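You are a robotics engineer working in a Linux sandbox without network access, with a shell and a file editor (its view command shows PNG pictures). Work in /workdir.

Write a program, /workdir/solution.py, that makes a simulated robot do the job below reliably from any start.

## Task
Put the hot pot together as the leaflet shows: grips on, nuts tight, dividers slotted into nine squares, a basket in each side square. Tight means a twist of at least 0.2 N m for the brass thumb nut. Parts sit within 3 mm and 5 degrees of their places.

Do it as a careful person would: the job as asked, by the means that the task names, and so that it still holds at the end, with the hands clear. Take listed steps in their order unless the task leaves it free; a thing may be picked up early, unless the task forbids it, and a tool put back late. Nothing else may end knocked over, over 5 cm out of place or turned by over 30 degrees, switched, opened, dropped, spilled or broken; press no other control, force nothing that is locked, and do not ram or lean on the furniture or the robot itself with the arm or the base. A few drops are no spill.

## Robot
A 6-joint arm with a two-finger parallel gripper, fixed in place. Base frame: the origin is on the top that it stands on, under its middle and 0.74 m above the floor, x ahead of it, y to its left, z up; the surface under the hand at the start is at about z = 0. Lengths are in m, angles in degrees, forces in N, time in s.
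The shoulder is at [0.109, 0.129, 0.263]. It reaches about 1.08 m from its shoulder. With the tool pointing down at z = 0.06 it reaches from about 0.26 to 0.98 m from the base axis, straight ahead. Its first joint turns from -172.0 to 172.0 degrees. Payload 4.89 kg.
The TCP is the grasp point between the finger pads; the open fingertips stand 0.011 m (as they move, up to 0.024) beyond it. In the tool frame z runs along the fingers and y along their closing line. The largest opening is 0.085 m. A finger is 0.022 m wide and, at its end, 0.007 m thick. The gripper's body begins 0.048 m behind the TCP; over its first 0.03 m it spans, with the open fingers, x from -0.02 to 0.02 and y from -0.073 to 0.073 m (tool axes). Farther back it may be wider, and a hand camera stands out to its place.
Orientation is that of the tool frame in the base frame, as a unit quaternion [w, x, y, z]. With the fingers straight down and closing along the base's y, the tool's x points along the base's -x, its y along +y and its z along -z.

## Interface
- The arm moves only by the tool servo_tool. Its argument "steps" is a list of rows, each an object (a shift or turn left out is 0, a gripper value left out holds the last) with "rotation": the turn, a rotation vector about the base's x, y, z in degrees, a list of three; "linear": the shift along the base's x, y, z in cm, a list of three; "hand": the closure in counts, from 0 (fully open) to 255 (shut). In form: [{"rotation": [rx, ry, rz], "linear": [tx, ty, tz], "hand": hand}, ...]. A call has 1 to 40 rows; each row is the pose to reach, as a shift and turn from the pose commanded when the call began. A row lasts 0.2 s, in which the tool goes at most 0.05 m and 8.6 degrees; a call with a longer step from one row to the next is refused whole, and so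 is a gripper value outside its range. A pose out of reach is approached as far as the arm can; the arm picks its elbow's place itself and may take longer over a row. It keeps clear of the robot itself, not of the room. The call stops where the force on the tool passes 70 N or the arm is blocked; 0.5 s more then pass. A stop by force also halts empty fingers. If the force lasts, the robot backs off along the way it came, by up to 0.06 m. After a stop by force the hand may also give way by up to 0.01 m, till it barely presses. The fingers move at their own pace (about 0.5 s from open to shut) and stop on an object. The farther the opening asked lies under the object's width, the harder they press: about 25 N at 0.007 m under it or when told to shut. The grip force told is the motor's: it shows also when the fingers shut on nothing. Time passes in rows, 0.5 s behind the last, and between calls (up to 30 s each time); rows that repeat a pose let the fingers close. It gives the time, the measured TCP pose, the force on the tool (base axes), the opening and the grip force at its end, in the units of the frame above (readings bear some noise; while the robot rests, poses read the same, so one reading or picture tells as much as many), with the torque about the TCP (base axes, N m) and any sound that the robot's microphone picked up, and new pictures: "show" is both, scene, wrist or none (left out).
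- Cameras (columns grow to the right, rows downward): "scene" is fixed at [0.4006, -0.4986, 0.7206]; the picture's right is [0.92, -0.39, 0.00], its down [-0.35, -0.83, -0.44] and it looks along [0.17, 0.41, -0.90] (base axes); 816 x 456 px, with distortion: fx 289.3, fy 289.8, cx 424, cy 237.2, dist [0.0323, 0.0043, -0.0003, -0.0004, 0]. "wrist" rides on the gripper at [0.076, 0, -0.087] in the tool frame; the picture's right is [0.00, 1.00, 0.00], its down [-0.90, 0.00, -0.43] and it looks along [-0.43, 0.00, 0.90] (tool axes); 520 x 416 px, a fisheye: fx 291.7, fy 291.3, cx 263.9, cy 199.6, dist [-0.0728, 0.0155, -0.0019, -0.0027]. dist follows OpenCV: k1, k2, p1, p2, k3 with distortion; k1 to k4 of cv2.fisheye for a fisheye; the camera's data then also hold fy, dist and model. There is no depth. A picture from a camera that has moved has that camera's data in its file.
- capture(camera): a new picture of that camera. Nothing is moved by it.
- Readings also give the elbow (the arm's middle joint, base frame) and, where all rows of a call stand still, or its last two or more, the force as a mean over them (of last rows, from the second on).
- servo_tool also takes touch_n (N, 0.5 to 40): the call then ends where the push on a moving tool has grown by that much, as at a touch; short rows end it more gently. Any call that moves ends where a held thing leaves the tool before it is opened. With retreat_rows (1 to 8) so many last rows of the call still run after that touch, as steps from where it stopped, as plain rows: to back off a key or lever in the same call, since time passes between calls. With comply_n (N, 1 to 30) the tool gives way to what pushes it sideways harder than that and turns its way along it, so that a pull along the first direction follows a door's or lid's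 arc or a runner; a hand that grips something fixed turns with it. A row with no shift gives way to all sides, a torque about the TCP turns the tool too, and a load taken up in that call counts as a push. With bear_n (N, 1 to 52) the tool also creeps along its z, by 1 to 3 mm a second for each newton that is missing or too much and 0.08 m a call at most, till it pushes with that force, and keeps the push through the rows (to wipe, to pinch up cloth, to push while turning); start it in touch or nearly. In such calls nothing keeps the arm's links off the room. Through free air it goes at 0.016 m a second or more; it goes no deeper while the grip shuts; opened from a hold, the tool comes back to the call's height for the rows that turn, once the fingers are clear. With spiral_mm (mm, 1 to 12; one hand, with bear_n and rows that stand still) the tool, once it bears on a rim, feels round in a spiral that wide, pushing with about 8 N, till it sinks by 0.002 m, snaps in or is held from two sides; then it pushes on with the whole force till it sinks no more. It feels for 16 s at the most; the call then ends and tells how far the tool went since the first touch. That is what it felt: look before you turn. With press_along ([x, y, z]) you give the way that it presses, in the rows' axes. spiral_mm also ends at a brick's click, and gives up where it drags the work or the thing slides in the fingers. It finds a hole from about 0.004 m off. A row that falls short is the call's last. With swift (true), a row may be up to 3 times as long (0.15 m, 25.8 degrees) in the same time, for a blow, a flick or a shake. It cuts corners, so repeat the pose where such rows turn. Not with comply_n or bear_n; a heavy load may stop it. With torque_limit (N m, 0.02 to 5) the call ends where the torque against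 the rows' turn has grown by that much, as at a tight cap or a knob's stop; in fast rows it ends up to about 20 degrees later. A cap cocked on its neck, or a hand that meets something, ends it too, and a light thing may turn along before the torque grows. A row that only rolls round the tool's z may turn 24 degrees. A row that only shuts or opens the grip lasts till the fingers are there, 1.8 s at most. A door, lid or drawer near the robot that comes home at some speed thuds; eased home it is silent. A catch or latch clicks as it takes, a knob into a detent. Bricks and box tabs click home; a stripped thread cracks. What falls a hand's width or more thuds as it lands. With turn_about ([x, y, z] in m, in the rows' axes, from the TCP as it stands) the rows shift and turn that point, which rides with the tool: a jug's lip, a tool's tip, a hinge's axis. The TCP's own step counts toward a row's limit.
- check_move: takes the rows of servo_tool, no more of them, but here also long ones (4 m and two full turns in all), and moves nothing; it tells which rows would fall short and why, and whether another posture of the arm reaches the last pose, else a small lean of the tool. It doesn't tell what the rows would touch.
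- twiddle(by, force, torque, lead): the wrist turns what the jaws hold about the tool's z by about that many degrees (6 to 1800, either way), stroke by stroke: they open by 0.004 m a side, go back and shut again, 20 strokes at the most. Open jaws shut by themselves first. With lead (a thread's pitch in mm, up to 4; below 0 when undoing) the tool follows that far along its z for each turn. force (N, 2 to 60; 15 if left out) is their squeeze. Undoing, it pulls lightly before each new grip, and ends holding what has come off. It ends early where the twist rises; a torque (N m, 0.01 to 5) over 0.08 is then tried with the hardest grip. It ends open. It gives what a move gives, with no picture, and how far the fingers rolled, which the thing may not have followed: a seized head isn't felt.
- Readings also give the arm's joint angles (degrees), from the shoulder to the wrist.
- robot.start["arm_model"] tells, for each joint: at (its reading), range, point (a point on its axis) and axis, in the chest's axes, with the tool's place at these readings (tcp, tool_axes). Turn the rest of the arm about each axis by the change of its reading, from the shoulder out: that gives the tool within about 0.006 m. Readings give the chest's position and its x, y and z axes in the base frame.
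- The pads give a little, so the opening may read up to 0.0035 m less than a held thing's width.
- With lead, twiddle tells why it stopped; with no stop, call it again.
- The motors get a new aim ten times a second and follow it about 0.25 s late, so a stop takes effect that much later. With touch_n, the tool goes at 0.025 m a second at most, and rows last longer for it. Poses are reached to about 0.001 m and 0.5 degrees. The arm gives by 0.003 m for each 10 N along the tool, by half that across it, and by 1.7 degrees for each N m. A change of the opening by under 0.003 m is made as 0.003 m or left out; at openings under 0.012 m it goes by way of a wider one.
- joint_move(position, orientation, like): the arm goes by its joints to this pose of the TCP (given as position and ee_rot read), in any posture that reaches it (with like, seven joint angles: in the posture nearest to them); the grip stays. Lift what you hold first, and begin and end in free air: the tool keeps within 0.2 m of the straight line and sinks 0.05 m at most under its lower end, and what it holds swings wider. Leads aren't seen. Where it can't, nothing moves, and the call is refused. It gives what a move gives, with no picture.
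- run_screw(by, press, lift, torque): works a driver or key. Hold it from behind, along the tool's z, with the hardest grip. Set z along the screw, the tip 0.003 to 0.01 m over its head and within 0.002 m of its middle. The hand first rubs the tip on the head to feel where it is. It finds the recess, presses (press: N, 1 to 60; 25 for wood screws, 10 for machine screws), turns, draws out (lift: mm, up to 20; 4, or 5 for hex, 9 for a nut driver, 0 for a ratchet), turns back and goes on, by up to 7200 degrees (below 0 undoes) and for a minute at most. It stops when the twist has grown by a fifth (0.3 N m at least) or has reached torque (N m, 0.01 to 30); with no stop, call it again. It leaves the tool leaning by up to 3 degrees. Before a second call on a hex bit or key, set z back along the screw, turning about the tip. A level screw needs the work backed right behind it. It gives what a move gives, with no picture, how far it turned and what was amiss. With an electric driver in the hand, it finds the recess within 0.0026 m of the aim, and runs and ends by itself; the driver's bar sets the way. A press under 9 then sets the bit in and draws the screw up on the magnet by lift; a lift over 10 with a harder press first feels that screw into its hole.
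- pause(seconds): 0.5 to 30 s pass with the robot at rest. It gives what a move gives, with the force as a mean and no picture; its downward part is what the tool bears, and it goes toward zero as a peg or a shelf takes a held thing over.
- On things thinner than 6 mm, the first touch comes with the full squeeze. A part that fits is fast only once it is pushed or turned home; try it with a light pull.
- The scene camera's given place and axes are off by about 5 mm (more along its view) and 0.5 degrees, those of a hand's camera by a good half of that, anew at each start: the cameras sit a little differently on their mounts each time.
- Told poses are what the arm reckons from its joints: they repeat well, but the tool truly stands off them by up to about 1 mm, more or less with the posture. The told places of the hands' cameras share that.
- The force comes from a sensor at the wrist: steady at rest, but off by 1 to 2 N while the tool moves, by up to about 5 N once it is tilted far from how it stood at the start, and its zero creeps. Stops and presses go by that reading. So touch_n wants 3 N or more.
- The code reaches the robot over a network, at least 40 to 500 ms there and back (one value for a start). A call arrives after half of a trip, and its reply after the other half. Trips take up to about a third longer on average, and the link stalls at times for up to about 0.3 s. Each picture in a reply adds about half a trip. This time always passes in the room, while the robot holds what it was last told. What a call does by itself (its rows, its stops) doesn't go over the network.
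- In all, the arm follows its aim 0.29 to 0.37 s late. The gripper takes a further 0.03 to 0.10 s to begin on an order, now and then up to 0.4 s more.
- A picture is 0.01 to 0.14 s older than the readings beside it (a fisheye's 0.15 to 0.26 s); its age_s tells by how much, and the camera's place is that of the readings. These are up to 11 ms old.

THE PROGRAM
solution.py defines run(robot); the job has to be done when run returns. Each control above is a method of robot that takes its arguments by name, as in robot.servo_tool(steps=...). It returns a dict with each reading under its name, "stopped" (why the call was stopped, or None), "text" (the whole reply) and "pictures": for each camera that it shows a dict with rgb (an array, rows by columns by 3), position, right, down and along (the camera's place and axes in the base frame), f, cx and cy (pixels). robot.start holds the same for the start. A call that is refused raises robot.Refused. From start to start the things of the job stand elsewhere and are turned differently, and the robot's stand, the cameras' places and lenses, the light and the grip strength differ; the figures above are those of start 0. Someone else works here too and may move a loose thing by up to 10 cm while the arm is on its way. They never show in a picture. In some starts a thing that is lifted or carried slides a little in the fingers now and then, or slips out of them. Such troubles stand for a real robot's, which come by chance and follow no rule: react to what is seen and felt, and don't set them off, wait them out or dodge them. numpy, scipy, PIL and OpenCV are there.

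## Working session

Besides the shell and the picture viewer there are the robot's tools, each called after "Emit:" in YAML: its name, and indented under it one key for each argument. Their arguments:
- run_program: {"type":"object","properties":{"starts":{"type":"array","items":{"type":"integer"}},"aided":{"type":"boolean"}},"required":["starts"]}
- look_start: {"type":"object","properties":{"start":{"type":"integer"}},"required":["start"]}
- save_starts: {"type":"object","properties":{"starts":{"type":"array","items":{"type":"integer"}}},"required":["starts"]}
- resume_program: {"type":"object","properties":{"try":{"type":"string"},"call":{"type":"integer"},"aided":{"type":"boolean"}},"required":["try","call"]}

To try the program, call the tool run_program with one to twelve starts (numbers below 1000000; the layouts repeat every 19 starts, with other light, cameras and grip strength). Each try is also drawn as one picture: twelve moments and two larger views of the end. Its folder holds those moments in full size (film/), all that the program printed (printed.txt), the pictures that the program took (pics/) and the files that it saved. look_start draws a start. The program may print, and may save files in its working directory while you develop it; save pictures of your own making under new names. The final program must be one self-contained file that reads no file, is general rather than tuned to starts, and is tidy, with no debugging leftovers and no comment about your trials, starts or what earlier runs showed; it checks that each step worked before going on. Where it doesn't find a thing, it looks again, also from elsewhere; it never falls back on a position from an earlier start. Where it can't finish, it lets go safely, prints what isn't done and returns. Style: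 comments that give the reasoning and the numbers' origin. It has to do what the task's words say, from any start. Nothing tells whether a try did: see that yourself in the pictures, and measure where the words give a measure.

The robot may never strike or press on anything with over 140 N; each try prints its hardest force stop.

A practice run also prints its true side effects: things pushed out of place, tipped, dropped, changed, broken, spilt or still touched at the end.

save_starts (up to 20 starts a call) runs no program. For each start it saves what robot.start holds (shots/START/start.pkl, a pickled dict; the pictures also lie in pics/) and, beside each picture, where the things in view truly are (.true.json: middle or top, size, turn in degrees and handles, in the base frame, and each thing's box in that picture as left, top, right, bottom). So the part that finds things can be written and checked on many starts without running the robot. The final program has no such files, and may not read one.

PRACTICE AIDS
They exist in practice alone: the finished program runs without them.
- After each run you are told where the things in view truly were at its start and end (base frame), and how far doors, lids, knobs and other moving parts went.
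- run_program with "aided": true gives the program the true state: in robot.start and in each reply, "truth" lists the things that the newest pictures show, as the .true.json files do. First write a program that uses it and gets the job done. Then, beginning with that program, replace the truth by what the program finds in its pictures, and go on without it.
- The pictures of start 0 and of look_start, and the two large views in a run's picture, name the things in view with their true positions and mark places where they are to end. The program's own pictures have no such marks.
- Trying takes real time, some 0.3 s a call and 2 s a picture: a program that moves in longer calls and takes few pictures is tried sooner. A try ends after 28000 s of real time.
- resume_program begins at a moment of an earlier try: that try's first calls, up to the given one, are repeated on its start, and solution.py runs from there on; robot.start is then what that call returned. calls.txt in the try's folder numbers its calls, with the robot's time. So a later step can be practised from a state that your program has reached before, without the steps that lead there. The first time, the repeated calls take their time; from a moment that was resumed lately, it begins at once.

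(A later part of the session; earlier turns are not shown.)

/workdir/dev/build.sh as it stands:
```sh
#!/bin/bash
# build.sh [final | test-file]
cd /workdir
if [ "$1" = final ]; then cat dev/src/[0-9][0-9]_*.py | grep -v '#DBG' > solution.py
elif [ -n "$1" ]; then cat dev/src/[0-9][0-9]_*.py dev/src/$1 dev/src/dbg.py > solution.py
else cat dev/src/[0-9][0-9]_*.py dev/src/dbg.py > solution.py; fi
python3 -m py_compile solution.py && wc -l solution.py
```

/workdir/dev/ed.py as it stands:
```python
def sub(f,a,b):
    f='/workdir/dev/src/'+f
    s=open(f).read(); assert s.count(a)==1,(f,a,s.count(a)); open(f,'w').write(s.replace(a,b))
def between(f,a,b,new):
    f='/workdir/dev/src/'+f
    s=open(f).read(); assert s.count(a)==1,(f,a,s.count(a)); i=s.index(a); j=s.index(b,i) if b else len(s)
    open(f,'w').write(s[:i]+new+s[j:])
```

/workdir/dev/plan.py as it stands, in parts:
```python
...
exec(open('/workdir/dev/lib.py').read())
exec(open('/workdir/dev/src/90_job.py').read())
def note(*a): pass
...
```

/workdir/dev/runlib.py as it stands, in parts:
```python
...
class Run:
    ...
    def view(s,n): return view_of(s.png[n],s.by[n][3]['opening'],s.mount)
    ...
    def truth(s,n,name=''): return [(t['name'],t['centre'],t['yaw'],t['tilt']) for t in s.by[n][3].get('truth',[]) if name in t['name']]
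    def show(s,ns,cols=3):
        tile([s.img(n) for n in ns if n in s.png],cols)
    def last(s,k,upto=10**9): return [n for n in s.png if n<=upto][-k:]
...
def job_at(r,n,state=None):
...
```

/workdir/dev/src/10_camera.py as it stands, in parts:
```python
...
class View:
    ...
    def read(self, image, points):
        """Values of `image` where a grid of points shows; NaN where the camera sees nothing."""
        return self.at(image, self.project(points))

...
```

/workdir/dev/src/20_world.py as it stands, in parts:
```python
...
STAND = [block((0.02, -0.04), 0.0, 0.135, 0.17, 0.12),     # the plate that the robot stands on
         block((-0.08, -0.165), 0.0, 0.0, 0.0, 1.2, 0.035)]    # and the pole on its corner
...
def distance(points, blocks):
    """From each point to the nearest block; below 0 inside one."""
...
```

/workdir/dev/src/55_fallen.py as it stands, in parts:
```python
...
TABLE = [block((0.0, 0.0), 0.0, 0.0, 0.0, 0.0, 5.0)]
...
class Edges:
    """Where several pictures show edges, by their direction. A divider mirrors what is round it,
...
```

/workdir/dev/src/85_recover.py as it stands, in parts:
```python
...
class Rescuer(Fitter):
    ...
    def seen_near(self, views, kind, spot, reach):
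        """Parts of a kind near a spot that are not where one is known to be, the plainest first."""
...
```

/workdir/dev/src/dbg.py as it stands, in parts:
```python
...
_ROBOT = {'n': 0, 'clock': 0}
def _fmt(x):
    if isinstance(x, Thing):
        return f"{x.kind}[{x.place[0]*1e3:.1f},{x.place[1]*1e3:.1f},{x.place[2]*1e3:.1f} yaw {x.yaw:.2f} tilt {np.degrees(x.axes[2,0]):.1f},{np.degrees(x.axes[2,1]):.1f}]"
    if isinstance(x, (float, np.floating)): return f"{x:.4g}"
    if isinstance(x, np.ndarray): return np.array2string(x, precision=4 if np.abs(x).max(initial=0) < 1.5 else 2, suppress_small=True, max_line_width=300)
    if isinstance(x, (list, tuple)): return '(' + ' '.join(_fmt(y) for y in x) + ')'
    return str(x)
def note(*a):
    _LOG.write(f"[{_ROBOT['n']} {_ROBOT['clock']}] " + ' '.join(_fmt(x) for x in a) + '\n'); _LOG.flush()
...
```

View /workdir/v/a.png

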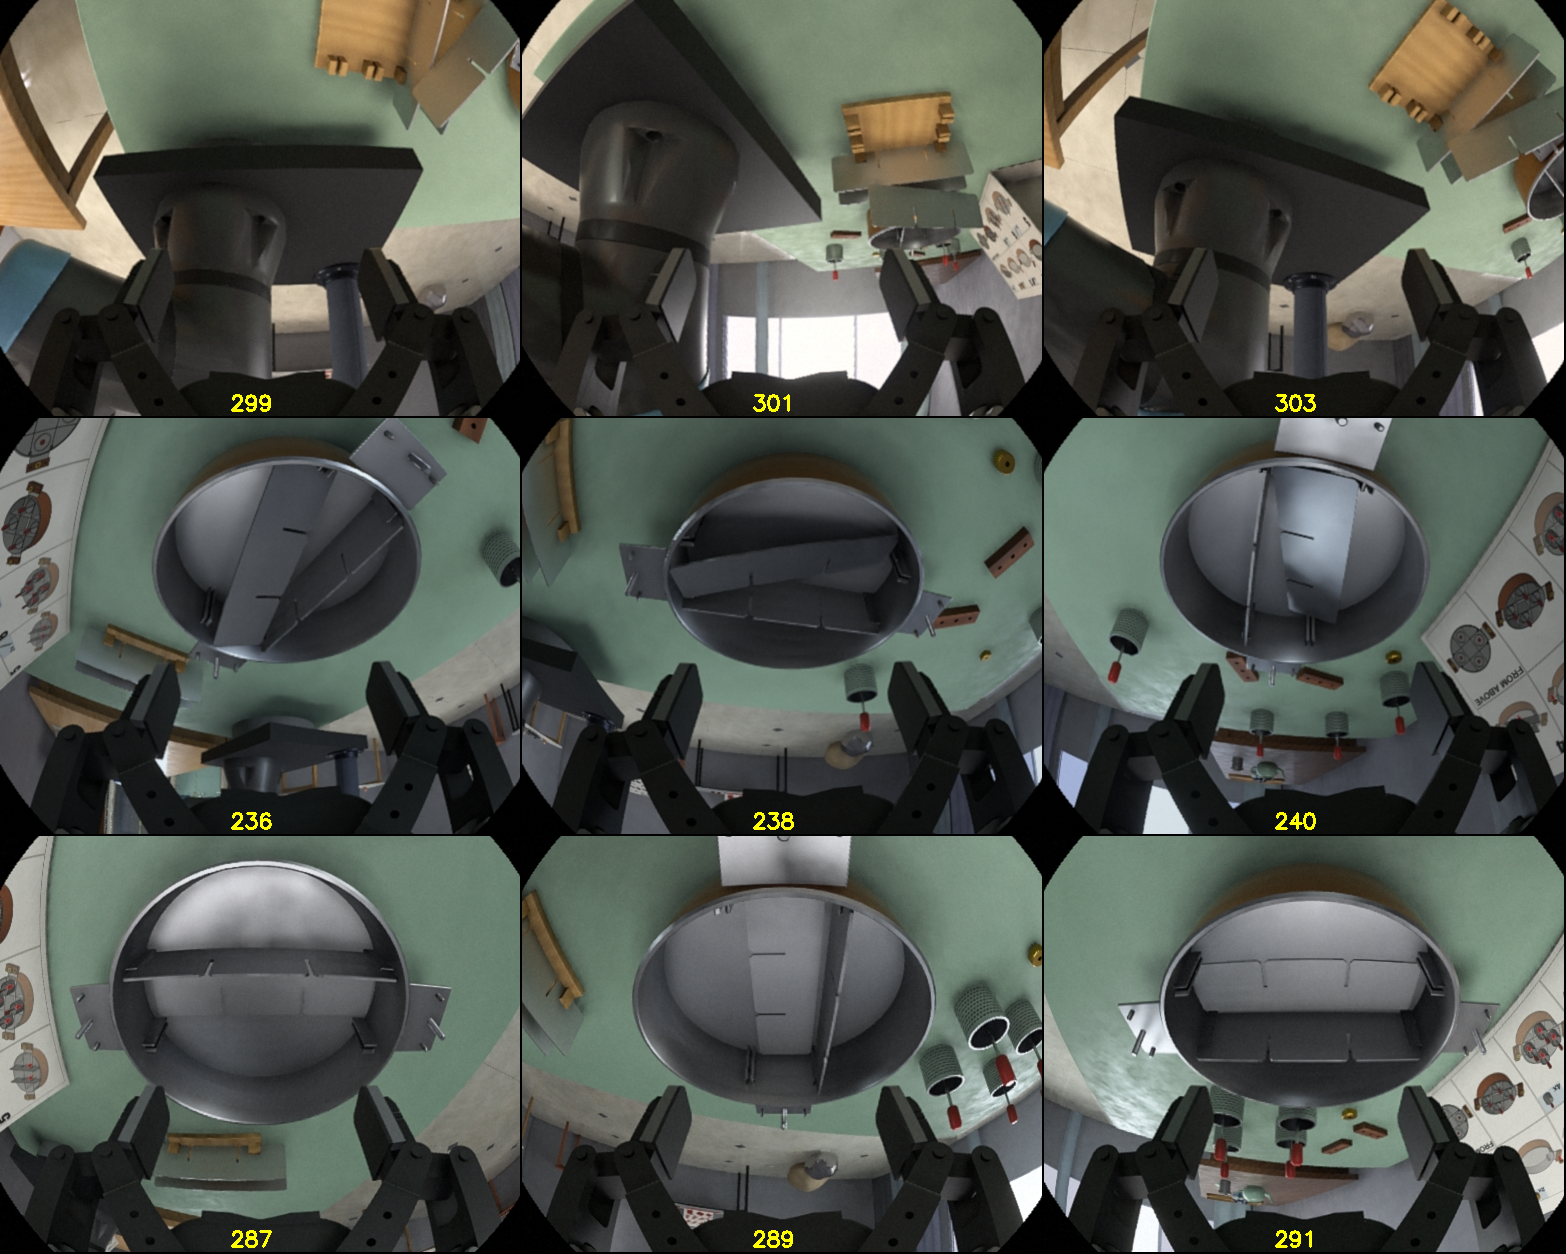

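```bash
cd /workdir/dev; cat src/55_fallen.py src/10_camera.py
```

```text
# ---------------------------------------------------------------------------------- fallen parts
# A part that has slipped out of the fingers may lie anywhere and any way up.

TABLE = [block((0.0, 0.0), 0.0, 0.0, 0.0, 0.0, 5.0)]
COMPASS = heading(np.arange(0.0, 360.0, 22.5))[:, :2]


def in_sight(points, eye, blocks):
    """Whether nothing of these obstacles hides each point; the last 8 mm don't count."""
    steps = np.arange(0.008, 0.12, 0.002)[:, None, None]
    return (distance(points + steps * unit(eye - points), blocks) > 0).all(0)


def patches(view, kind):
    """The pixels of each patch that has this kind's colour."""
    mask = (view.looks[PATCHES[kind][0]] > 0.4) & view.free
    labels, _ = ndimage.label(ndimage.binary_closing(mask, iterations=2))
    found = [np.transpose(pixels[::-1]) for pixels in ndimage.value_indices(labels, ignore_value=0).values()]
    return [pixels for pixels in found if len(pixels) > 25]


def size_of(kind):
    return np.linalg.norm(BODIES[kind] - MIDDLES[kind] * UP, axis=1).max()


def crossings(views, kind, spot, reach, blocks):
    """Points near a spot, and outside these obstacles, at which the lines of sight to such
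    patches in two pictures meet; those with most of the colour round them first."""
    sights = [[(view.place, view.rays(pixels.mean(0))) for pixels in patches(view, kind)] for view in views]
    points = []
    for first, second in itertools.combinations(sights, 2):
        for (a, ray_a), (b, ray_b) in itertools.product(first, second):
            s, t = np.linalg.lstsq(np.column_stack([ray_a, -ray_b]), b - a, rcond=None)[0]
            point, gap = (a + s * ray_a + b + t * ray_b) / 2, np.linalg.norm(a + s * ray_a - b - t * ray_b)
            if gap < 0.015 and -0.01 < point[2] < 0.19 and apart(point, spot) < reach and distance(point, blocks) > 0:
                points.append(point)

    def colour(point):
        round_it = point + rings((0.003, 0.0), (0.007, 0.0))[None]
        return sum(np.nansum(view.read(view.looks[PATCHES[kind][0]], round_it)) for view in views)

    points.sort(key=colour, reverse=True)
    return [p for k, p in enumerate(points) if all(np.linalg.norm(p - q) > size_of(kind) for q in points[:k])]


def cup_shows(views, basket):
    """How speckled the pictures are where a basket's perforated cup would be."""
    x, y, z = np.meshgrid(*[np.linspace(-0.016, 0.016, 5)] * 3)
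    points = basket.point(np.stack([x, y, z + BASKET_RIM / 2], -1).reshape(25, 5, 3))
    greys = [np.log(view.rgb[..., 1] + 10.0) for view in views]
    specks = [view.read(cv2.blur(np.abs(grey - cv2.medianBlur(grey, 5)), (5, 5)), points)
              for view, grey in zip(views, greys)]
    return np.median(np.nan_to_num(specks), axis=(1, 2)).mean()


# The ways in which each part comes to lie, as turns about its y and x, and how far off those it is
# at times when it leans on something. A silhouette from above hardly tells a slight lean.
LIES = {"grip": ([(0, 0), (0, 90), (40, 0), (-40, 0)], (6.0, 10.0)),
        "nut": ([(0, 0), (0, 180), (0, 90), (0, -90)], (5.0, 5.0)),
        "basket": ([(0, 0), (0, 180), (0, 90), (0, -90), (0, 45), (0, -45)], (20.0, 20.0))}


def fit_body(views, kind, middle, blocks):
    """Turns and shifts a part till it rests on something and, in each picture, its coloured body
    reaches as far every way as the patch near `middle` does. Returns the part and the share of
    those reaches that fit."""
    seen = []
    for view in views:
        spot, reach = view.project(middle), view.focal[0] * size_of(kind) / np.linalg.norm(middle - view.place)
        near = [(np.linalg.norm(pixels - spot, axis=1).min(), pixels) for pixels in patches(view, kind)]
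        gap, pixels = min(near, key=lambda pair: pair[0], default=(math.inf, None))
        if gap < reach:
            pixels = pixels[np.linalg.norm(pixels - spot, axis=1) < 2 * reach]
            seen.append((view, (pixels @ COMPASS.T).max(0) + 0.5))
    if len(seen) < 2:
        return None, 0.0
    blocks = [b for b in blocks if distance(middle, [b]) < 0.11] + TABLE
    lies, leans = LIES[kind]

    def misses(part):
        body = part.point(BODIES[kind])
        miss = np.concatenate([(view.project(body) @ COMPASS.T).max(0) - reaches for view, reaches in seen])
        return miss - np.tanh(miss).mean()             # blur makes all patches a little too wide or narrow

    def costs(part, soft):
        # A patch is often too small, being partly hidden or in deep shade, but seldom too large.
        # A basket may also lie on its stem, which is not among its points.
        miss = misses(part) / soft
        resting = distance(part.skin, blocks).min() / (0.004 if kind == "basket" else 0.001) / soft
        return np.append(softened(miss) * np.where(miss < 0, 1.5, 1.0), 3.0 * softened(resting))

    def settled(part):
        scale, state = spread(0.02, 0.02, 0.02, *leans, 0.0 if kind in ROUND_KINDS else 30.0), np.zeros(6)
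        for soft in (4.0, 1.0):
            fitted = least_squares(lambda x: np.append(costs(part.nudged(x * scale), soft), 2.0 * softened(x / 2.0)), state,
                                   max_nfev=20)
            state = fitted.x
        part = part.nudged(state * scale)
        return 2 * fitted.cost - (1500.0 * cup_shows(views, part) if kind == "basket" else 0.0), part

    fits = []
    for lie in lies:
        turns = Rotation.from_euler("ZYX", [(yaw, *lie) for yaw in range(0, 180, 15)], degrees=True).as_matrix()
        fits.append(settled(min((centred(kind, middle, axes) for axes in turns),
                                key=lambda part: (softened(misses(part) / 4.0) ** 2).sum())))
    part = min(fits, key=lambda pair: pair[0])[1]
    note('body', part, part.tilt, len(seen), [(round(c), round(p.tilt)) for c, p in fits])  #DBG
    return part, (np.abs(misses(part)) < 2.0).sum() / (len(COMPASS) * max(3, len(seen)))


class Edges:
    """Where several pictures show edges, by their direction. A divider mirrors what is round it,
    so it has no colour to be known by."""
    BINS = 12

    def __init__(self, views, known):
        self.views, self.maps = views, []
        for view in views:
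            image = np.log(cv2.GaussianBlur(view.rgb, (0, 0), 0.8) + 20.0)
            image = np.stack([image.mean(-1), 2.0 * image @ np.float32(NOT_GREEN)], -1)
            slope_y, slope_x = np.gradient(image, axis=(0, 1))
            blind = cv2.dilate((~view.free).astype(np.uint8), np.ones((5, 5), np.uint8))
            for divider in known:
                rim = view.project(divider.point(DIVIDER_RIM[0])).round().astype(np.int32)
                cv2.polylines(blind, [rim], True, 1, 5)
            maps = []
            for c, s, _ in heading(np.arange(self.BINS) * 180.0 / self.BINS):
                clean = np.abs(slope_y * c - slope_x * s) - 1.5 * np.abs(slope_x * c + slope_y * s)
                strength = np.sqrt(ramp(clean.max(-1), 0.005, 0.09)) * (blind == 0)
                maps.append(cv2.GaussianBlur(strength.astype(np.float32), (0, 0), 0.8))
            self.maps.append(np.array(maps))

    def along(self, points, directions, exact=False, weights=None):
        """How plainly, in the mean over the pictures, an edge runs through each point that way."""
        values = []
        for view, maps in zip(self.views, self.maps):
            pixels = view.project(points)
            turn = bearing(view.project(points + 0.001 * directions) - pixels)
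            index = [np.round(turn * self.BINS / 180.0) % self.BINS, pixels[..., 1], pixels[..., 0]]
            values.append(ndimage.map_coordinates(maps, index, order=int(exact)))
        return np.average(values, 0, weights)

    def score(self, divider):
        return self.along(divider.point(DIVIDER_RIM[0]), DIVIDER_RIM[1] @ divider.axes.T, exact=True).mean()

    def strokes(self, view):
        """The lines of sight to both ends of each straight piece of edge in a picture."""
        images = (view.rgb.mean(-1) * 1.2, 128.0 + 3.0 * view.rgb @ NOT_GREEN)
        found = [cv2.createLineSegmentDetector().detect(np.clip(image, 0, 255).astype(np.uint8))[0] for image in images]
        ends = np.vstack([np.zeros((0, 1, 4)), *(lines for lines in found if lines is not None)]).reshape(-1, 2, 2)
        return view.rays(ends[np.linalg.norm(ends[:, 0] - ends[:, 1], axis=1) > 22])

    def lines(self, spot, reach, shunned):
        """The plainest straight edges in space near a spot and off the shunned obstacles, as (middle,
        direction). The plane through a stroke in one picture cuts that through a stroke in another."""
        middles, directions = [], []
        for (a, rays_a), (b, rays_b) in itertools.permutations([(v.place, self.strokes(v)) for v in self.views], 2):
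            normals = unit(np.cross(rays_b[:, 0], rays_b[:, 1]))
            facing = np.einsum("iek,jk->ije", rays_a, normals) + 1e-9
            ends = a + rays_a[:, None] * ((normals @ (b - a))[None, :, None] / facing)[..., None]
            middle, direction = ends.mean(2), unit(ends[:, :, 1] - ends[:, :, 0])
            sight = unit(middle - b)
            inside = np.einsum("ijk,jk->ij", sight, unit(rays_b.sum(1))) > (rays_b[:, 0] * rays_b[:, 1]).sum(1)
            good = (inside & (np.abs(direction[..., 2]) < 0.65) & (np.abs(middle[..., 2] - 0.06) < 0.07)
                    & (np.linalg.norm((middle - spot)[..., :2], axis=-1) < reach))
            middles.append(middle[good])
            directions.append(direction[good])
        middles, directions = np.vstack(middles), np.vstack(directions)
        steps = np.linspace(-0.06, 0.06, 13)[:, None, None]
        scores = self.along(middles + steps * directions, directions).mean(0) * (distance(middles, shunned) > 0.008)
        lines = []
        while len(lines) < 40 and scores.max(initial=0.0) > 0.15:
            middle, direction = middles[scores.argmax()], directions[scores.argmax()]
            lines.append((middle, direction))
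            scores[(np.linalg.norm(np.cross(middles - middle, direction), axis=1) < 0.005)
                   & (np.abs(directions @ direction) > 0.998)] = 0.0
        return lines

    def plate_on(self, middle, direction):
        """The divider that fits best with one of its long edges on this line."""
        side = unit(np.cross(UP, direction))
        c, s, _ = heading(np.arange(0.0, 360.0, 2.0)).T
        ups = c[:, None] * side + s[:, None] * np.cross(direction, side)
        ups = ups[middle[2] + DIVIDER_HEIGHT * ups[:, 2] > -0.006]
        steps = np.linspace(-0.07, 0.07, 15)[:, None, None]
        up = ups[self.along(middle + DIVIDER_HEIGHT * ups + steps * direction, direction).mean(0).argmax()]
        axes = np.column_stack([direction, np.cross(up, direction), up])
        places = middle + np.arange(-0.1, 0.1, 0.0015)[:, None] * direction
        scores = self.along(places[:, None] + DIVIDER_RIM[0] @ axes.T, DIVIDER_RIM[1] @ axes.T).mean(1)
        return Thing("divider", places[scores.argmax()], axes)

    def settled(self, divider):
        scale = spread(0.002, 0.002, 0.002, 3.0, 1.0, 1.0)
        step = minimize(lambda x: -self.score(divider.nudged(x * scale)), np.zeros(6), method="Nelder-Mead",
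                        options={"initial_simplex": np.vstack([np.zeros(6), np.eye(6)]), "xatol": 0.05, "maxfev": 250}).x
        return divider.nudged(step * scale)

    def slots(self, divider):
        """How plainly slots show in a divider's upper half, by the pictures that see its faces."""
        weights = [(unit(view.place - divider.middle) @ divider.axes[:, 1]) ** 4 + 1e-6 for view in self.views]

        def edges_at(*offsets):
            points = itertools.product(np.add.outer([SLOT_X, -SLOT_X], offsets).ravel(), [0.0], np.linspace(0.034, 0.054, 8))
            return self.along(divider.point(list(points)), divider.axes[:, 2], True, weights).mean()

        return edges_at(-0.0014, 0.0014) - edges_at(-0.009, 0.009)


def divider_rim():
    """Points round a divider, short of its chamfers, and the edge's direction at each."""
    x, z = DIVIDER_HALF, DIVIDER_HEIGHT
    edges = [((0.005 - x, 0, 0), (x - 0.005, 0, 0), 24), ((x, 0, 0.005), (x, 0, z - 0.005), 10),
             ((x - 0.005, 0, z), (0.005 - x, 0, z), 24), ((-x, 0, z - 0.005), (-x, 0, 0.005), 10)]
    return (np.vstack([np.linspace(a, b, count) for a, b, count in edges]),
            np.vstack([np.tile(unit(np.subtract(b, a)), (count, 1)) for a, b, count in edges]))


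DIVIDER_RIM = divider_rim()


def fit_plate(views, spot, reach, known, blocks, shunned):
    """The divider near a spot that is none of the known ones, with its slots towards its own z,
    and how plainly it shows. The leaflet has to be shunned, as its ruled lines would pass for one."""
    edges = Edges(views, known)

    def worth(divider):
        sunk = np.clip(-distance(divider.skin, blocks + TABLE) - 0.003, 0.0, 0.005).mean()
        return edges.score(divider) - 100.0 * sunk

    rough = sorted((edges.plate_on(*line) for line in edges.lines(spot, reach, shunned)), key=worth)[-5:]
    if not rough:
        return None, 0.0
    best = max((edges.settled(divider) for divider in rough), key=worth)
    note('plate', best, best.tilt, [worth(d) for d in rough], worth(best), edges.slots(best), edges.slots(best.flipped()))  #DBG
    return max((best, best.flipped()), key=edges.slots), worth(best)


# ---------------------------------------------------------------------------------- pictures

TABLE_RGB = np.array([128.0, 150.0, 128.0])    # balancing the table to this makes the steel grey
WIDEST = 1.3                                   # radians off the axis, beyond any picture's corner


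class View:
    """One picture with its camera model, its colours balanced on the green table."""

    def __init__(self, picture, opening=0.085, mount=np.zeros(6)):
        self.told_place = np.array(picture["position"], float)
        axes = np.array([picture["right"], picture["down"], picture["along"]], float).T
        self.told_axes = Rotation.from_matrix(axes).as_matrix()
        self.focal = np.array([picture["f"], picture.get("fy", picture["f"])])
        self.middle = np.array([picture["cx"], picture["cy"]])
        self.lens = np.array(picture.get("dist", np.zeros(4)), float)
        self.fisheye = picture.get("model") == "fisheye"
        self.set_mount(mount)

        rgb = picture["rgb"].astype(np.float32)
        self.burnt = rgb.max(-1) > 250
        glare = ramp(rgb.min(-1, keepdims=True), 190.0, 225.0)
        r, g, b = np.moveaxis(rgb, -1, 0)
        table = (g - (r + b) / 2 > 0.09 * g) & (g > 1.03 * r) & (g > 50)
        if table.sum() > 500:
            rgb *= (TABLE_RGB / np.median(rgb[table], axis=0)).astype(np.float32)
        self.rgb = rgb + glare * (rgb.mean(-1, keepdims=True) - rgb)       # glare is white in any light
        self.free = self.unhidden(opening) if self.fisheye else np.ones_like(table)

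    def set_mount(self, mount):
        """`mount`: the camera's shift and turn (radians) off its told place, in its own axes."""
        self.place = self.told_place + self.told_axes @ mount[:3]
        self.axes = self.told_axes @ Rotation.from_rotvec(mount[3:]).as_matrix()

    def unhidden(self, opening):
        """Pixels inside the fisheye's circle that the fingers leave free (their outline as it
        shows in the hand camera's pictures, a few pixels wider)."""
        row, col = np.indices(self.rgb.shape[:2])
        side = np.abs(col - self.middle[0])
        beside = side - (44 + 1300 * opening)
        between = (side < 1060 * opening - 8) & (row < 358)
        outside = (beside > 0) & (row < 282 + 0.4 * beside)
        ahead = row < 226 + 210 * opening
        return (np.hypot(side, row - self.middle[1]) < 286) & (ahead | between | outside)

    def without(self, bodies):
        """A copy that is blind where these convex bodies (each a set of points) show."""
        hidden = np.zeros(self.free.shape, np.uint8)
        for body in bodies:
            cv2.fillConvexPoly(hidden, cv2.convexHull(self.project(body).round().astype(np.int32)), 1)
        view = copy.copy(self)
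        view.free = self.free & (cv2.dilate(hidden, np.ones((7, 7), np.uint8)) == 0)
        return view

    def radius_at(self, angle):
        t = angle if self.fisheye else np.tan(angle)
        terms = self.lens if self.fisheye else self.lens[:2]
        return t * np.polyval([*terms[::-1], 1.0], t * t)

    def project(self, points):
        q = (points - self.place) @ self.axes
        across = np.hypot(q[..., 0], q[..., 1]) + 1e-12
        radius = self.radius_at(np.minimum(np.arctan2(across, q[..., 2]), WIDEST))
        return q[..., :2] * (radius / across)[..., None] * self.focal + self.middle

    def rays(self, pixels):
        flat = (pixels - self.middle) / self.focal + 1e-12
        angles = np.linspace(0.0, WIDEST, 200)
        angle = np.interp(np.linalg.norm(flat, axis=-1, keepdims=True), self.radius_at(angles), angles)
        return np.concatenate([unit(flat) * np.sin(angle), np.cos(angle)], -1) @ self.axes.T

    def read(self, image, points):
        """Values of `image` where a grid of points shows; NaN where the camera sees nothing."""
        return self.at(image, self.project(points))

    def at(self, image, pixels):
        image = np.where(self.free, image, np.nan).astype(np.float32)
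        return cv2.remap(image, pixels.astype(np.float32), None, cv2.INTER_LINEAR,
                         borderValue=math.nan)

    def looks(self):
        """How much each pixel looks like each material, from 0 to 1. The limits lie between the
        materials' hues, which hold in shade. As (warm, yellow): table (-0.14, 0.14), steel (0, 0),
        grip (0.31, 0.23), rack (0.18, 0.27), brass (0.18, 0.58), a basket's knob (0.63, 0.18)."""
        r, g, b = np.moveaxis(cv2.GaussianBlur(self.rgb, (3, 3), 0.6) + 4.0, -1, 0)
        warm, yellow = (r - g) / np.maximum(r, g), (g - b) / np.maximum(g, b)
        grey = ramp(warm, -0.09, -0.04) * ramp(warm, 0.16, 0.10) * ramp(np.abs(yellow), 0.17, 0.11)
        return {"table": ramp(warm, -0.04, -0.09) * ramp(yellow, 0.02, 0.07),
                "steel": grey * ramp(g, 35.0, 50.0),
                "paper": grey * ramp(g, 90.0, 130.0),
                "wood": ramp(warm, 0.14, 0.22) * ramp(np.abs(warm - yellow - 0.08), 0.19, 0.12),
                "rack": ramp(warm, 0.03, 0.09) * ramp(np.abs(warm - yellow + 0.09), 0.19, 0.12) * ramp(yellow, 0.12, 0.18),
                "brass": ramp(yellow - warm, 0.20, 0.30) * ramp(warm, -0.06, 0.0),
                "red": ramp(warm - yellow, 0.20, 0.32) * ramp(warm, 0.25, 0.35)}


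def ramp(value, zero_at, one_at):
    return np.clip((value - zero_at) / (one_at - zero_at), 0.0, 1.0)
```

```bash
cd /workdir/dev; python3 - <<'E'
exec(open('ed.py').read())
sub('55_fallen.py','''    and how plainly it shows. The leaflet has to be shunned, as its ruled lines would pass for one."""
    edges = Edges(views, known)

    def worth(divider):
        sunk = np.clip(-distance(divider.skin, blocks + TABLE) - 0.003, 0.0, 0.005).mean()
''','''    and how plainly it shows. The leaflet has to be shunned, as its ruled lines would pass for one;
    so would the edges of the robot's plate, which therefore counts as 3 cm wider."""
    edges, plate = Edges(views, known), [[*STAND[0][:6], 0.03, 0.02]]
    shunned = shunned + plate

    def worth(divider):
        sunk = np.clip(-distance(divider.skin, blocks + TABLE + plate) - 0.003, 0.0, 0.005).mean()
''')
E
./build.sh; cat lib.py | head -30; cat > /tmp/d3.py <<'E'
exec(open('/workdir/dev/runlib.py').read())
r=Run('044_start3'); j,p=job_at(r,187); note=lambda *a:print(*[_fmt(x) for x in a])
print([n for n in r.png if 166<n<190])
ns=r.last(4,179); print(ns, r.truth(179,'divider'))
vs=[r.view(n) for n in ns]
print(j.racked and [_fmt(d) for d in j.racked])
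print(_fmt(j.seen_near(vs,'divider',np.array([0.326,-0.27,0.08]),0.3)))
r.show(ns,2)
E
python3 /tmp/d3.py
```

```text
2580 solution.py
import glob,json,pickle,os,re,time,sys
for f in sorted(glob.glob('/workdir/dev/src/[0-8][0-9]_*.py')): exec(compile(open(f).read(),f,'exec'))
np.set_printoptions(precision=4,suppress=True,linewidth=200)
def pic_of(png):
    d=json.load(open(png[:-4]+'.json')); d['rgb']=cv2.imread(png)[:,:,::-1].copy(); return d
def view_of(png,opening=0.085,mount=np.zeros(6)): return View(pic_of(png),opening,mount)
def pics(run,cam='wrist'): return sorted(glob.glob(f'/workdir/runs/{run}/pics/*_{cam}.png'),key=lambda p:int(os.path.basename(p).split('_')[0]))
def truth(start):
    out={}
    for f in glob.glob(f'/workdir/shots/{start%19}/pics/*.true.json'):
        for t in json.load(open(f))['things']:
            l=out.setdefault(t['name'],[])
            if not any(np.hypot(t['centre'][0]-u[0],t['centre'][1]-u[1])<0.01 for u in l): l.append([*t['centre'],t['yaw'],t['tilt']])
    return out
def tile(ims,cols,out='/workdir/v/a.png'):
    H=max(i.shape[0] for i in ims);W=max(i.shape[1] for i in ims)
    ims=[cv2.copyMakeBorder(np.ascontiguousarray(i if i.ndim==3 else np.dstack([i]*3)).astype(np.uint8),0,H-i.shape[0]+2,0,W-i.shape[1]+2,0) for i in ims]
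    while len(ims)%cols: ims.append(ims[0]*0)
    cv2.imwrite(out,np.vstack([np.hstack(ims[i:i+cols]) for i in range(0,len(ims),cols)]))Traceback (most recent call last):
  File "/tmp/d3.py", line 2, in <module>
    r=Run('044_start3'); j,p=job_at(r,187); note=lambda *a:print(*[_fmt(x) for x in a])
                             ~~~~~~^^^^^^^
  File "<string>", line 37, in job_at
NameError: name 'Job' is not defined
```

View /workdir/v/a.png

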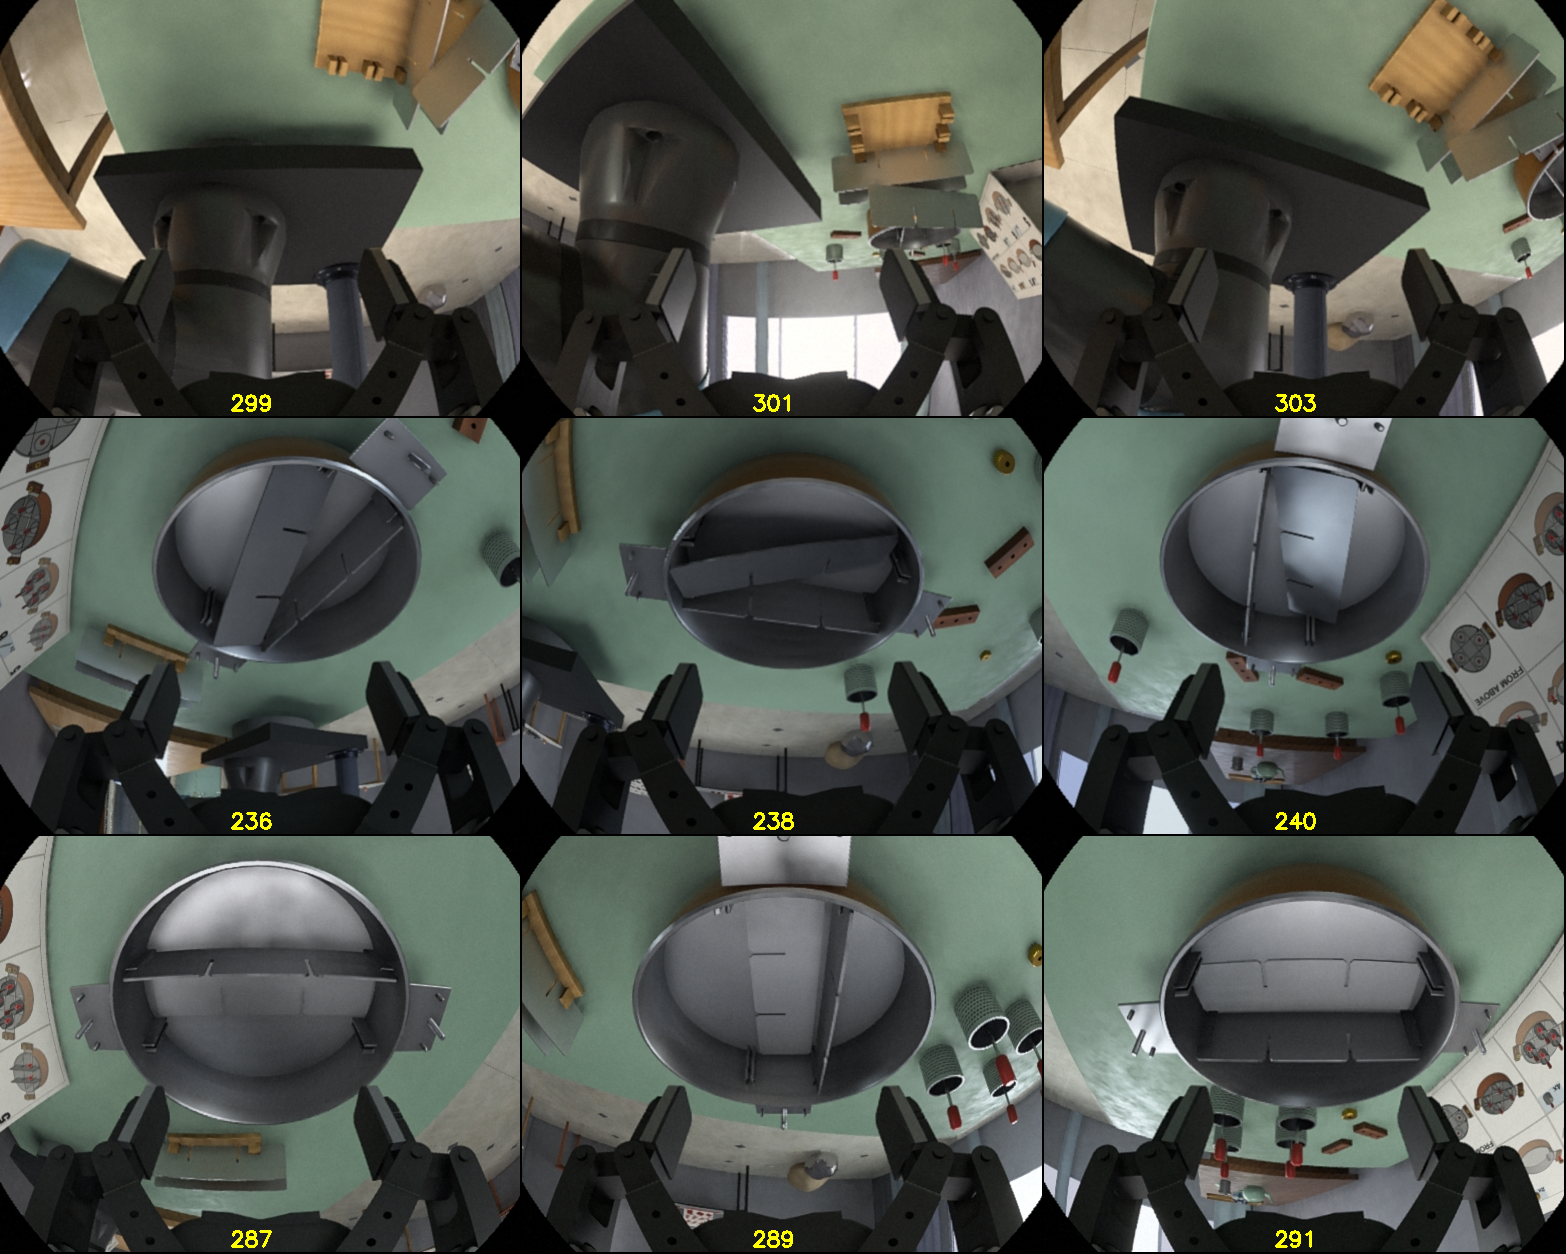

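```bash
cd /workdir/dev; cat > rl.py <<'E'
exec(open('/workdir/dev/runlib.py').read())
exec(open('/workdir/dev/src/90_job.py').read())
_d=open('/workdir/dev/src/dbg.py').read(); exec(_d[_d.index('def _fmt'):_d.index('def note')])
note=lambda *a:print(*[_fmt(x) for x in a])
E
sed -i 's#runlib.py#rl.py#' /tmp/d3.py; python3 /tmp/d3.py
```

```text
[170, 172, 174, 177, 179, 181, 183, 185, 187]
[172, 174, 177, 179] [('divider', [0.267, -0.488, 0.033], -93.0, 0), ('divider', [0.31, -0.243, 0.097], -29.0, 0), ('divider', [0.275, -0.21, 0.039], -3.0, 177), ('divider', [0.273, -0.253, 0.039], -3.0, 175), ('divider rack', [0.276, -0.191, 0.014], -93.0, 0)]
['divider[276.1,-211.8,10.0 yaw -182.50 tilt 0.0,0.0]', 'divider[273.6,-251.8,10.0 yaw -183.00 tilt 0.0,0.0]']
plate divider[311.7,-242.6,124.0 yaw -29.33 tilt 0.4,-0.8] 179.1 (0.3386 0.3392 0.341 0.3713 0.4887) 0.5153 0.001892 0.3576
near ((divider[310.9,-243.1,66.0 yaw -209.33 tilt 0.4,0.8] 0.5153))
(divider[310.9,-243.1,66.0 yaw -209.33 tilt 0.4,0.8])
```

```bash
cd /workdir/dev; for s in 1 9; do echo "== $s"; grep -E "TROUBLE|INJECTED|located|stage|RESULT|dragged|STOP.*(70|block)" ../runs/044_start$s/log.txt | cut -c1-150; done; sed -i "s/^PLAN = .*/PLAN = {'grip': 0, 'nut': 0, 'divider': 0.0, 'basket': 1.0}/" src/t7.py; ./build.sh t7.py
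```

```text
== 1
[46 112.8] INJECTED [ 0.3036 -0.5481  0.1601]
[46 112.8] TROUBLE it slipped out of the fingers
[67 165.3] located divider[311.3,-535.9,30.1 yaw -201.29 tilt 12.9,55.8] 88.85
[67 165.3] stage 1 94 6
[102 254.0] located divider[267.6,-574.4,72.0 yaw -69.33 tilt 0.0,-57.3] 90.42
[102 254.0] stage 0 165 3
[146 367.6] RESULT ok
[167 415.8] INJECTED [ 0.3634 -0.4714  0.1885]
[167 415.8] TROUBLE it slipped out of the fingers
[189 473.1] located divider[335.1,-388.5,60.6 yaw 45.18 tilt 25.9,50.7] 96.41
[189 473.1] stage 0 444 6
[201 510.0] TROUBLE it slipped out of the fingers
[224 570.5] located divider[527.5,-77.2,2.0 yaw -59.04 tilt 0.1,57.3] 90.03
[224 570.5] stage 1 24 6
[261 666.0] located divider[267.8,-576.8,71.9 yaw -248.66 tilt -0.0,57.3] 90.37
[261 666.0] stage 0 115 4
[314 788.5]   STOP servo_tool stopped in row 21: touch (0.3706 -0.562 0.0857) (-0.7 -1.1 1.1) 0
[315 790.3] RESULT ok
[336 837.9] INJECTED [ 0.341  -0.4788  0.1884]
[336 837.9] TROUBLE it slipped out of the fingers
[358 896.0] located divider[262.8,-381.5,39.0 yaw -265.11 tilt 20.7,53.4] 89.77
[358 896.0] stage 1 67 6
[393 987.2] located divider[267.3,-576.2,71.8 yaw -82.92 tilt -0.0,-57.3] 90.18
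[393 987.2] stage 0 103 4
[436 1090.9] RESULT ok
[457 1135.5] INJECTED [ 0.3221 -0.3942  0.1896]
[457 1135.5] TROUBLE it slipped out of the fingers
[479 1194.1] located divider[297.6,-336.4,2.0 yaw -156.50 tilt -0.0,57.3] 90.07
[479 1194.1] stage 1 15 6
[514 1277.7] located divider[267.5,-576.6,71.8 yaw 68.38 tilt 0.0,57.3] 90.05
[514 1277.7] stage 0 116 4
[526 1314.0] TROUBLE it slipped out of the fingers
[538 1341.0] located divider[280.3,-574.9,72.1 yaw -52.27 tilt 0.1,-57.3] 90.19
[538 1341.0] stage 0 127 4
[581 1444.5] RESULT ok
== 9
[61 169.3] INJECTED [ 0.4982 -0.0857  0.1896]
[61 169.3] TROUBLE it slipped out of the fingers
[83 232.2] located divider[475.7,-11.5,0.4 yaw -7.43 tilt 0.1,16.1] 16.37
[83 232.2] stage 0 29 6
[127 349.1] RESULT ok
[150 410.0] INJECTED [0.4909 0.0267 0.1898]
[150 410.0] TROUBLE it slipped out of the fingers
[172 472.9] located divider[466.7,43.0,16.2 yaw -86.56 tilt -7.9,56.7] 89.94
[172 472.9] TROUBLE the hand cannot get at the divider where it lies
[183 523.0] located divider[466.7,43.1,16.0 yaw -266.36 tilt 8.0,-56.7] 89.9
[183 523.0] stage 0 3 1
[224 629.9] RESULT ok
[244 679.0] INJECTED [0.3729 0.0957 0.1775]
[244 679.0] TROUBLE it slipped out of the fingers
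[267 747.0] located divider[368.7,93.9,9.5 yaw -137.70 tilt 0.2,0.3] 0.3381
[295 823.1] RESULT ok
[317 880.4] INJECTED [ 0.5372 -0.099   0.1893]
[317 880.4] TROUBLE it slipped out of the fingers
[339 943.4] located divider[485.4,-0.5,38.9 yaw 9.81 tilt -21.0,46.5] 62.91
[339 943.4] stage 0 352 6
[366 1016.0] TROUBLE it slipped out of the fingers
[387 1075.0] located divider[455.2,-504.4,1.1 yaw -25.29 tilt -0.1,57.3] 89.12
[387 1075.0] stage 1 24 6
[421 1165.7] located divider[483.4,-208.0,71.6 yaw -172.32 tilt -0.1,-57.3] 89.92
[421 1165.7] stage 0 184 6
[449 1235.2] TROUBLE it slipped out of the fingers
[473 1310.3] located divider[463.7,-501.3,0.9 yaw -162.15 tilt 0.0,-57.3] 89.36
[473 1310.3] stage 1 24 6
[509 1406.0] located divider[499.4,-219.5,71.8 yaw -159.01 tilt -0.1,57.3] 90.11
[509 1406.0] stage 0 241 6
[550 1510.5] RESULT ok
2624 solution.py
```

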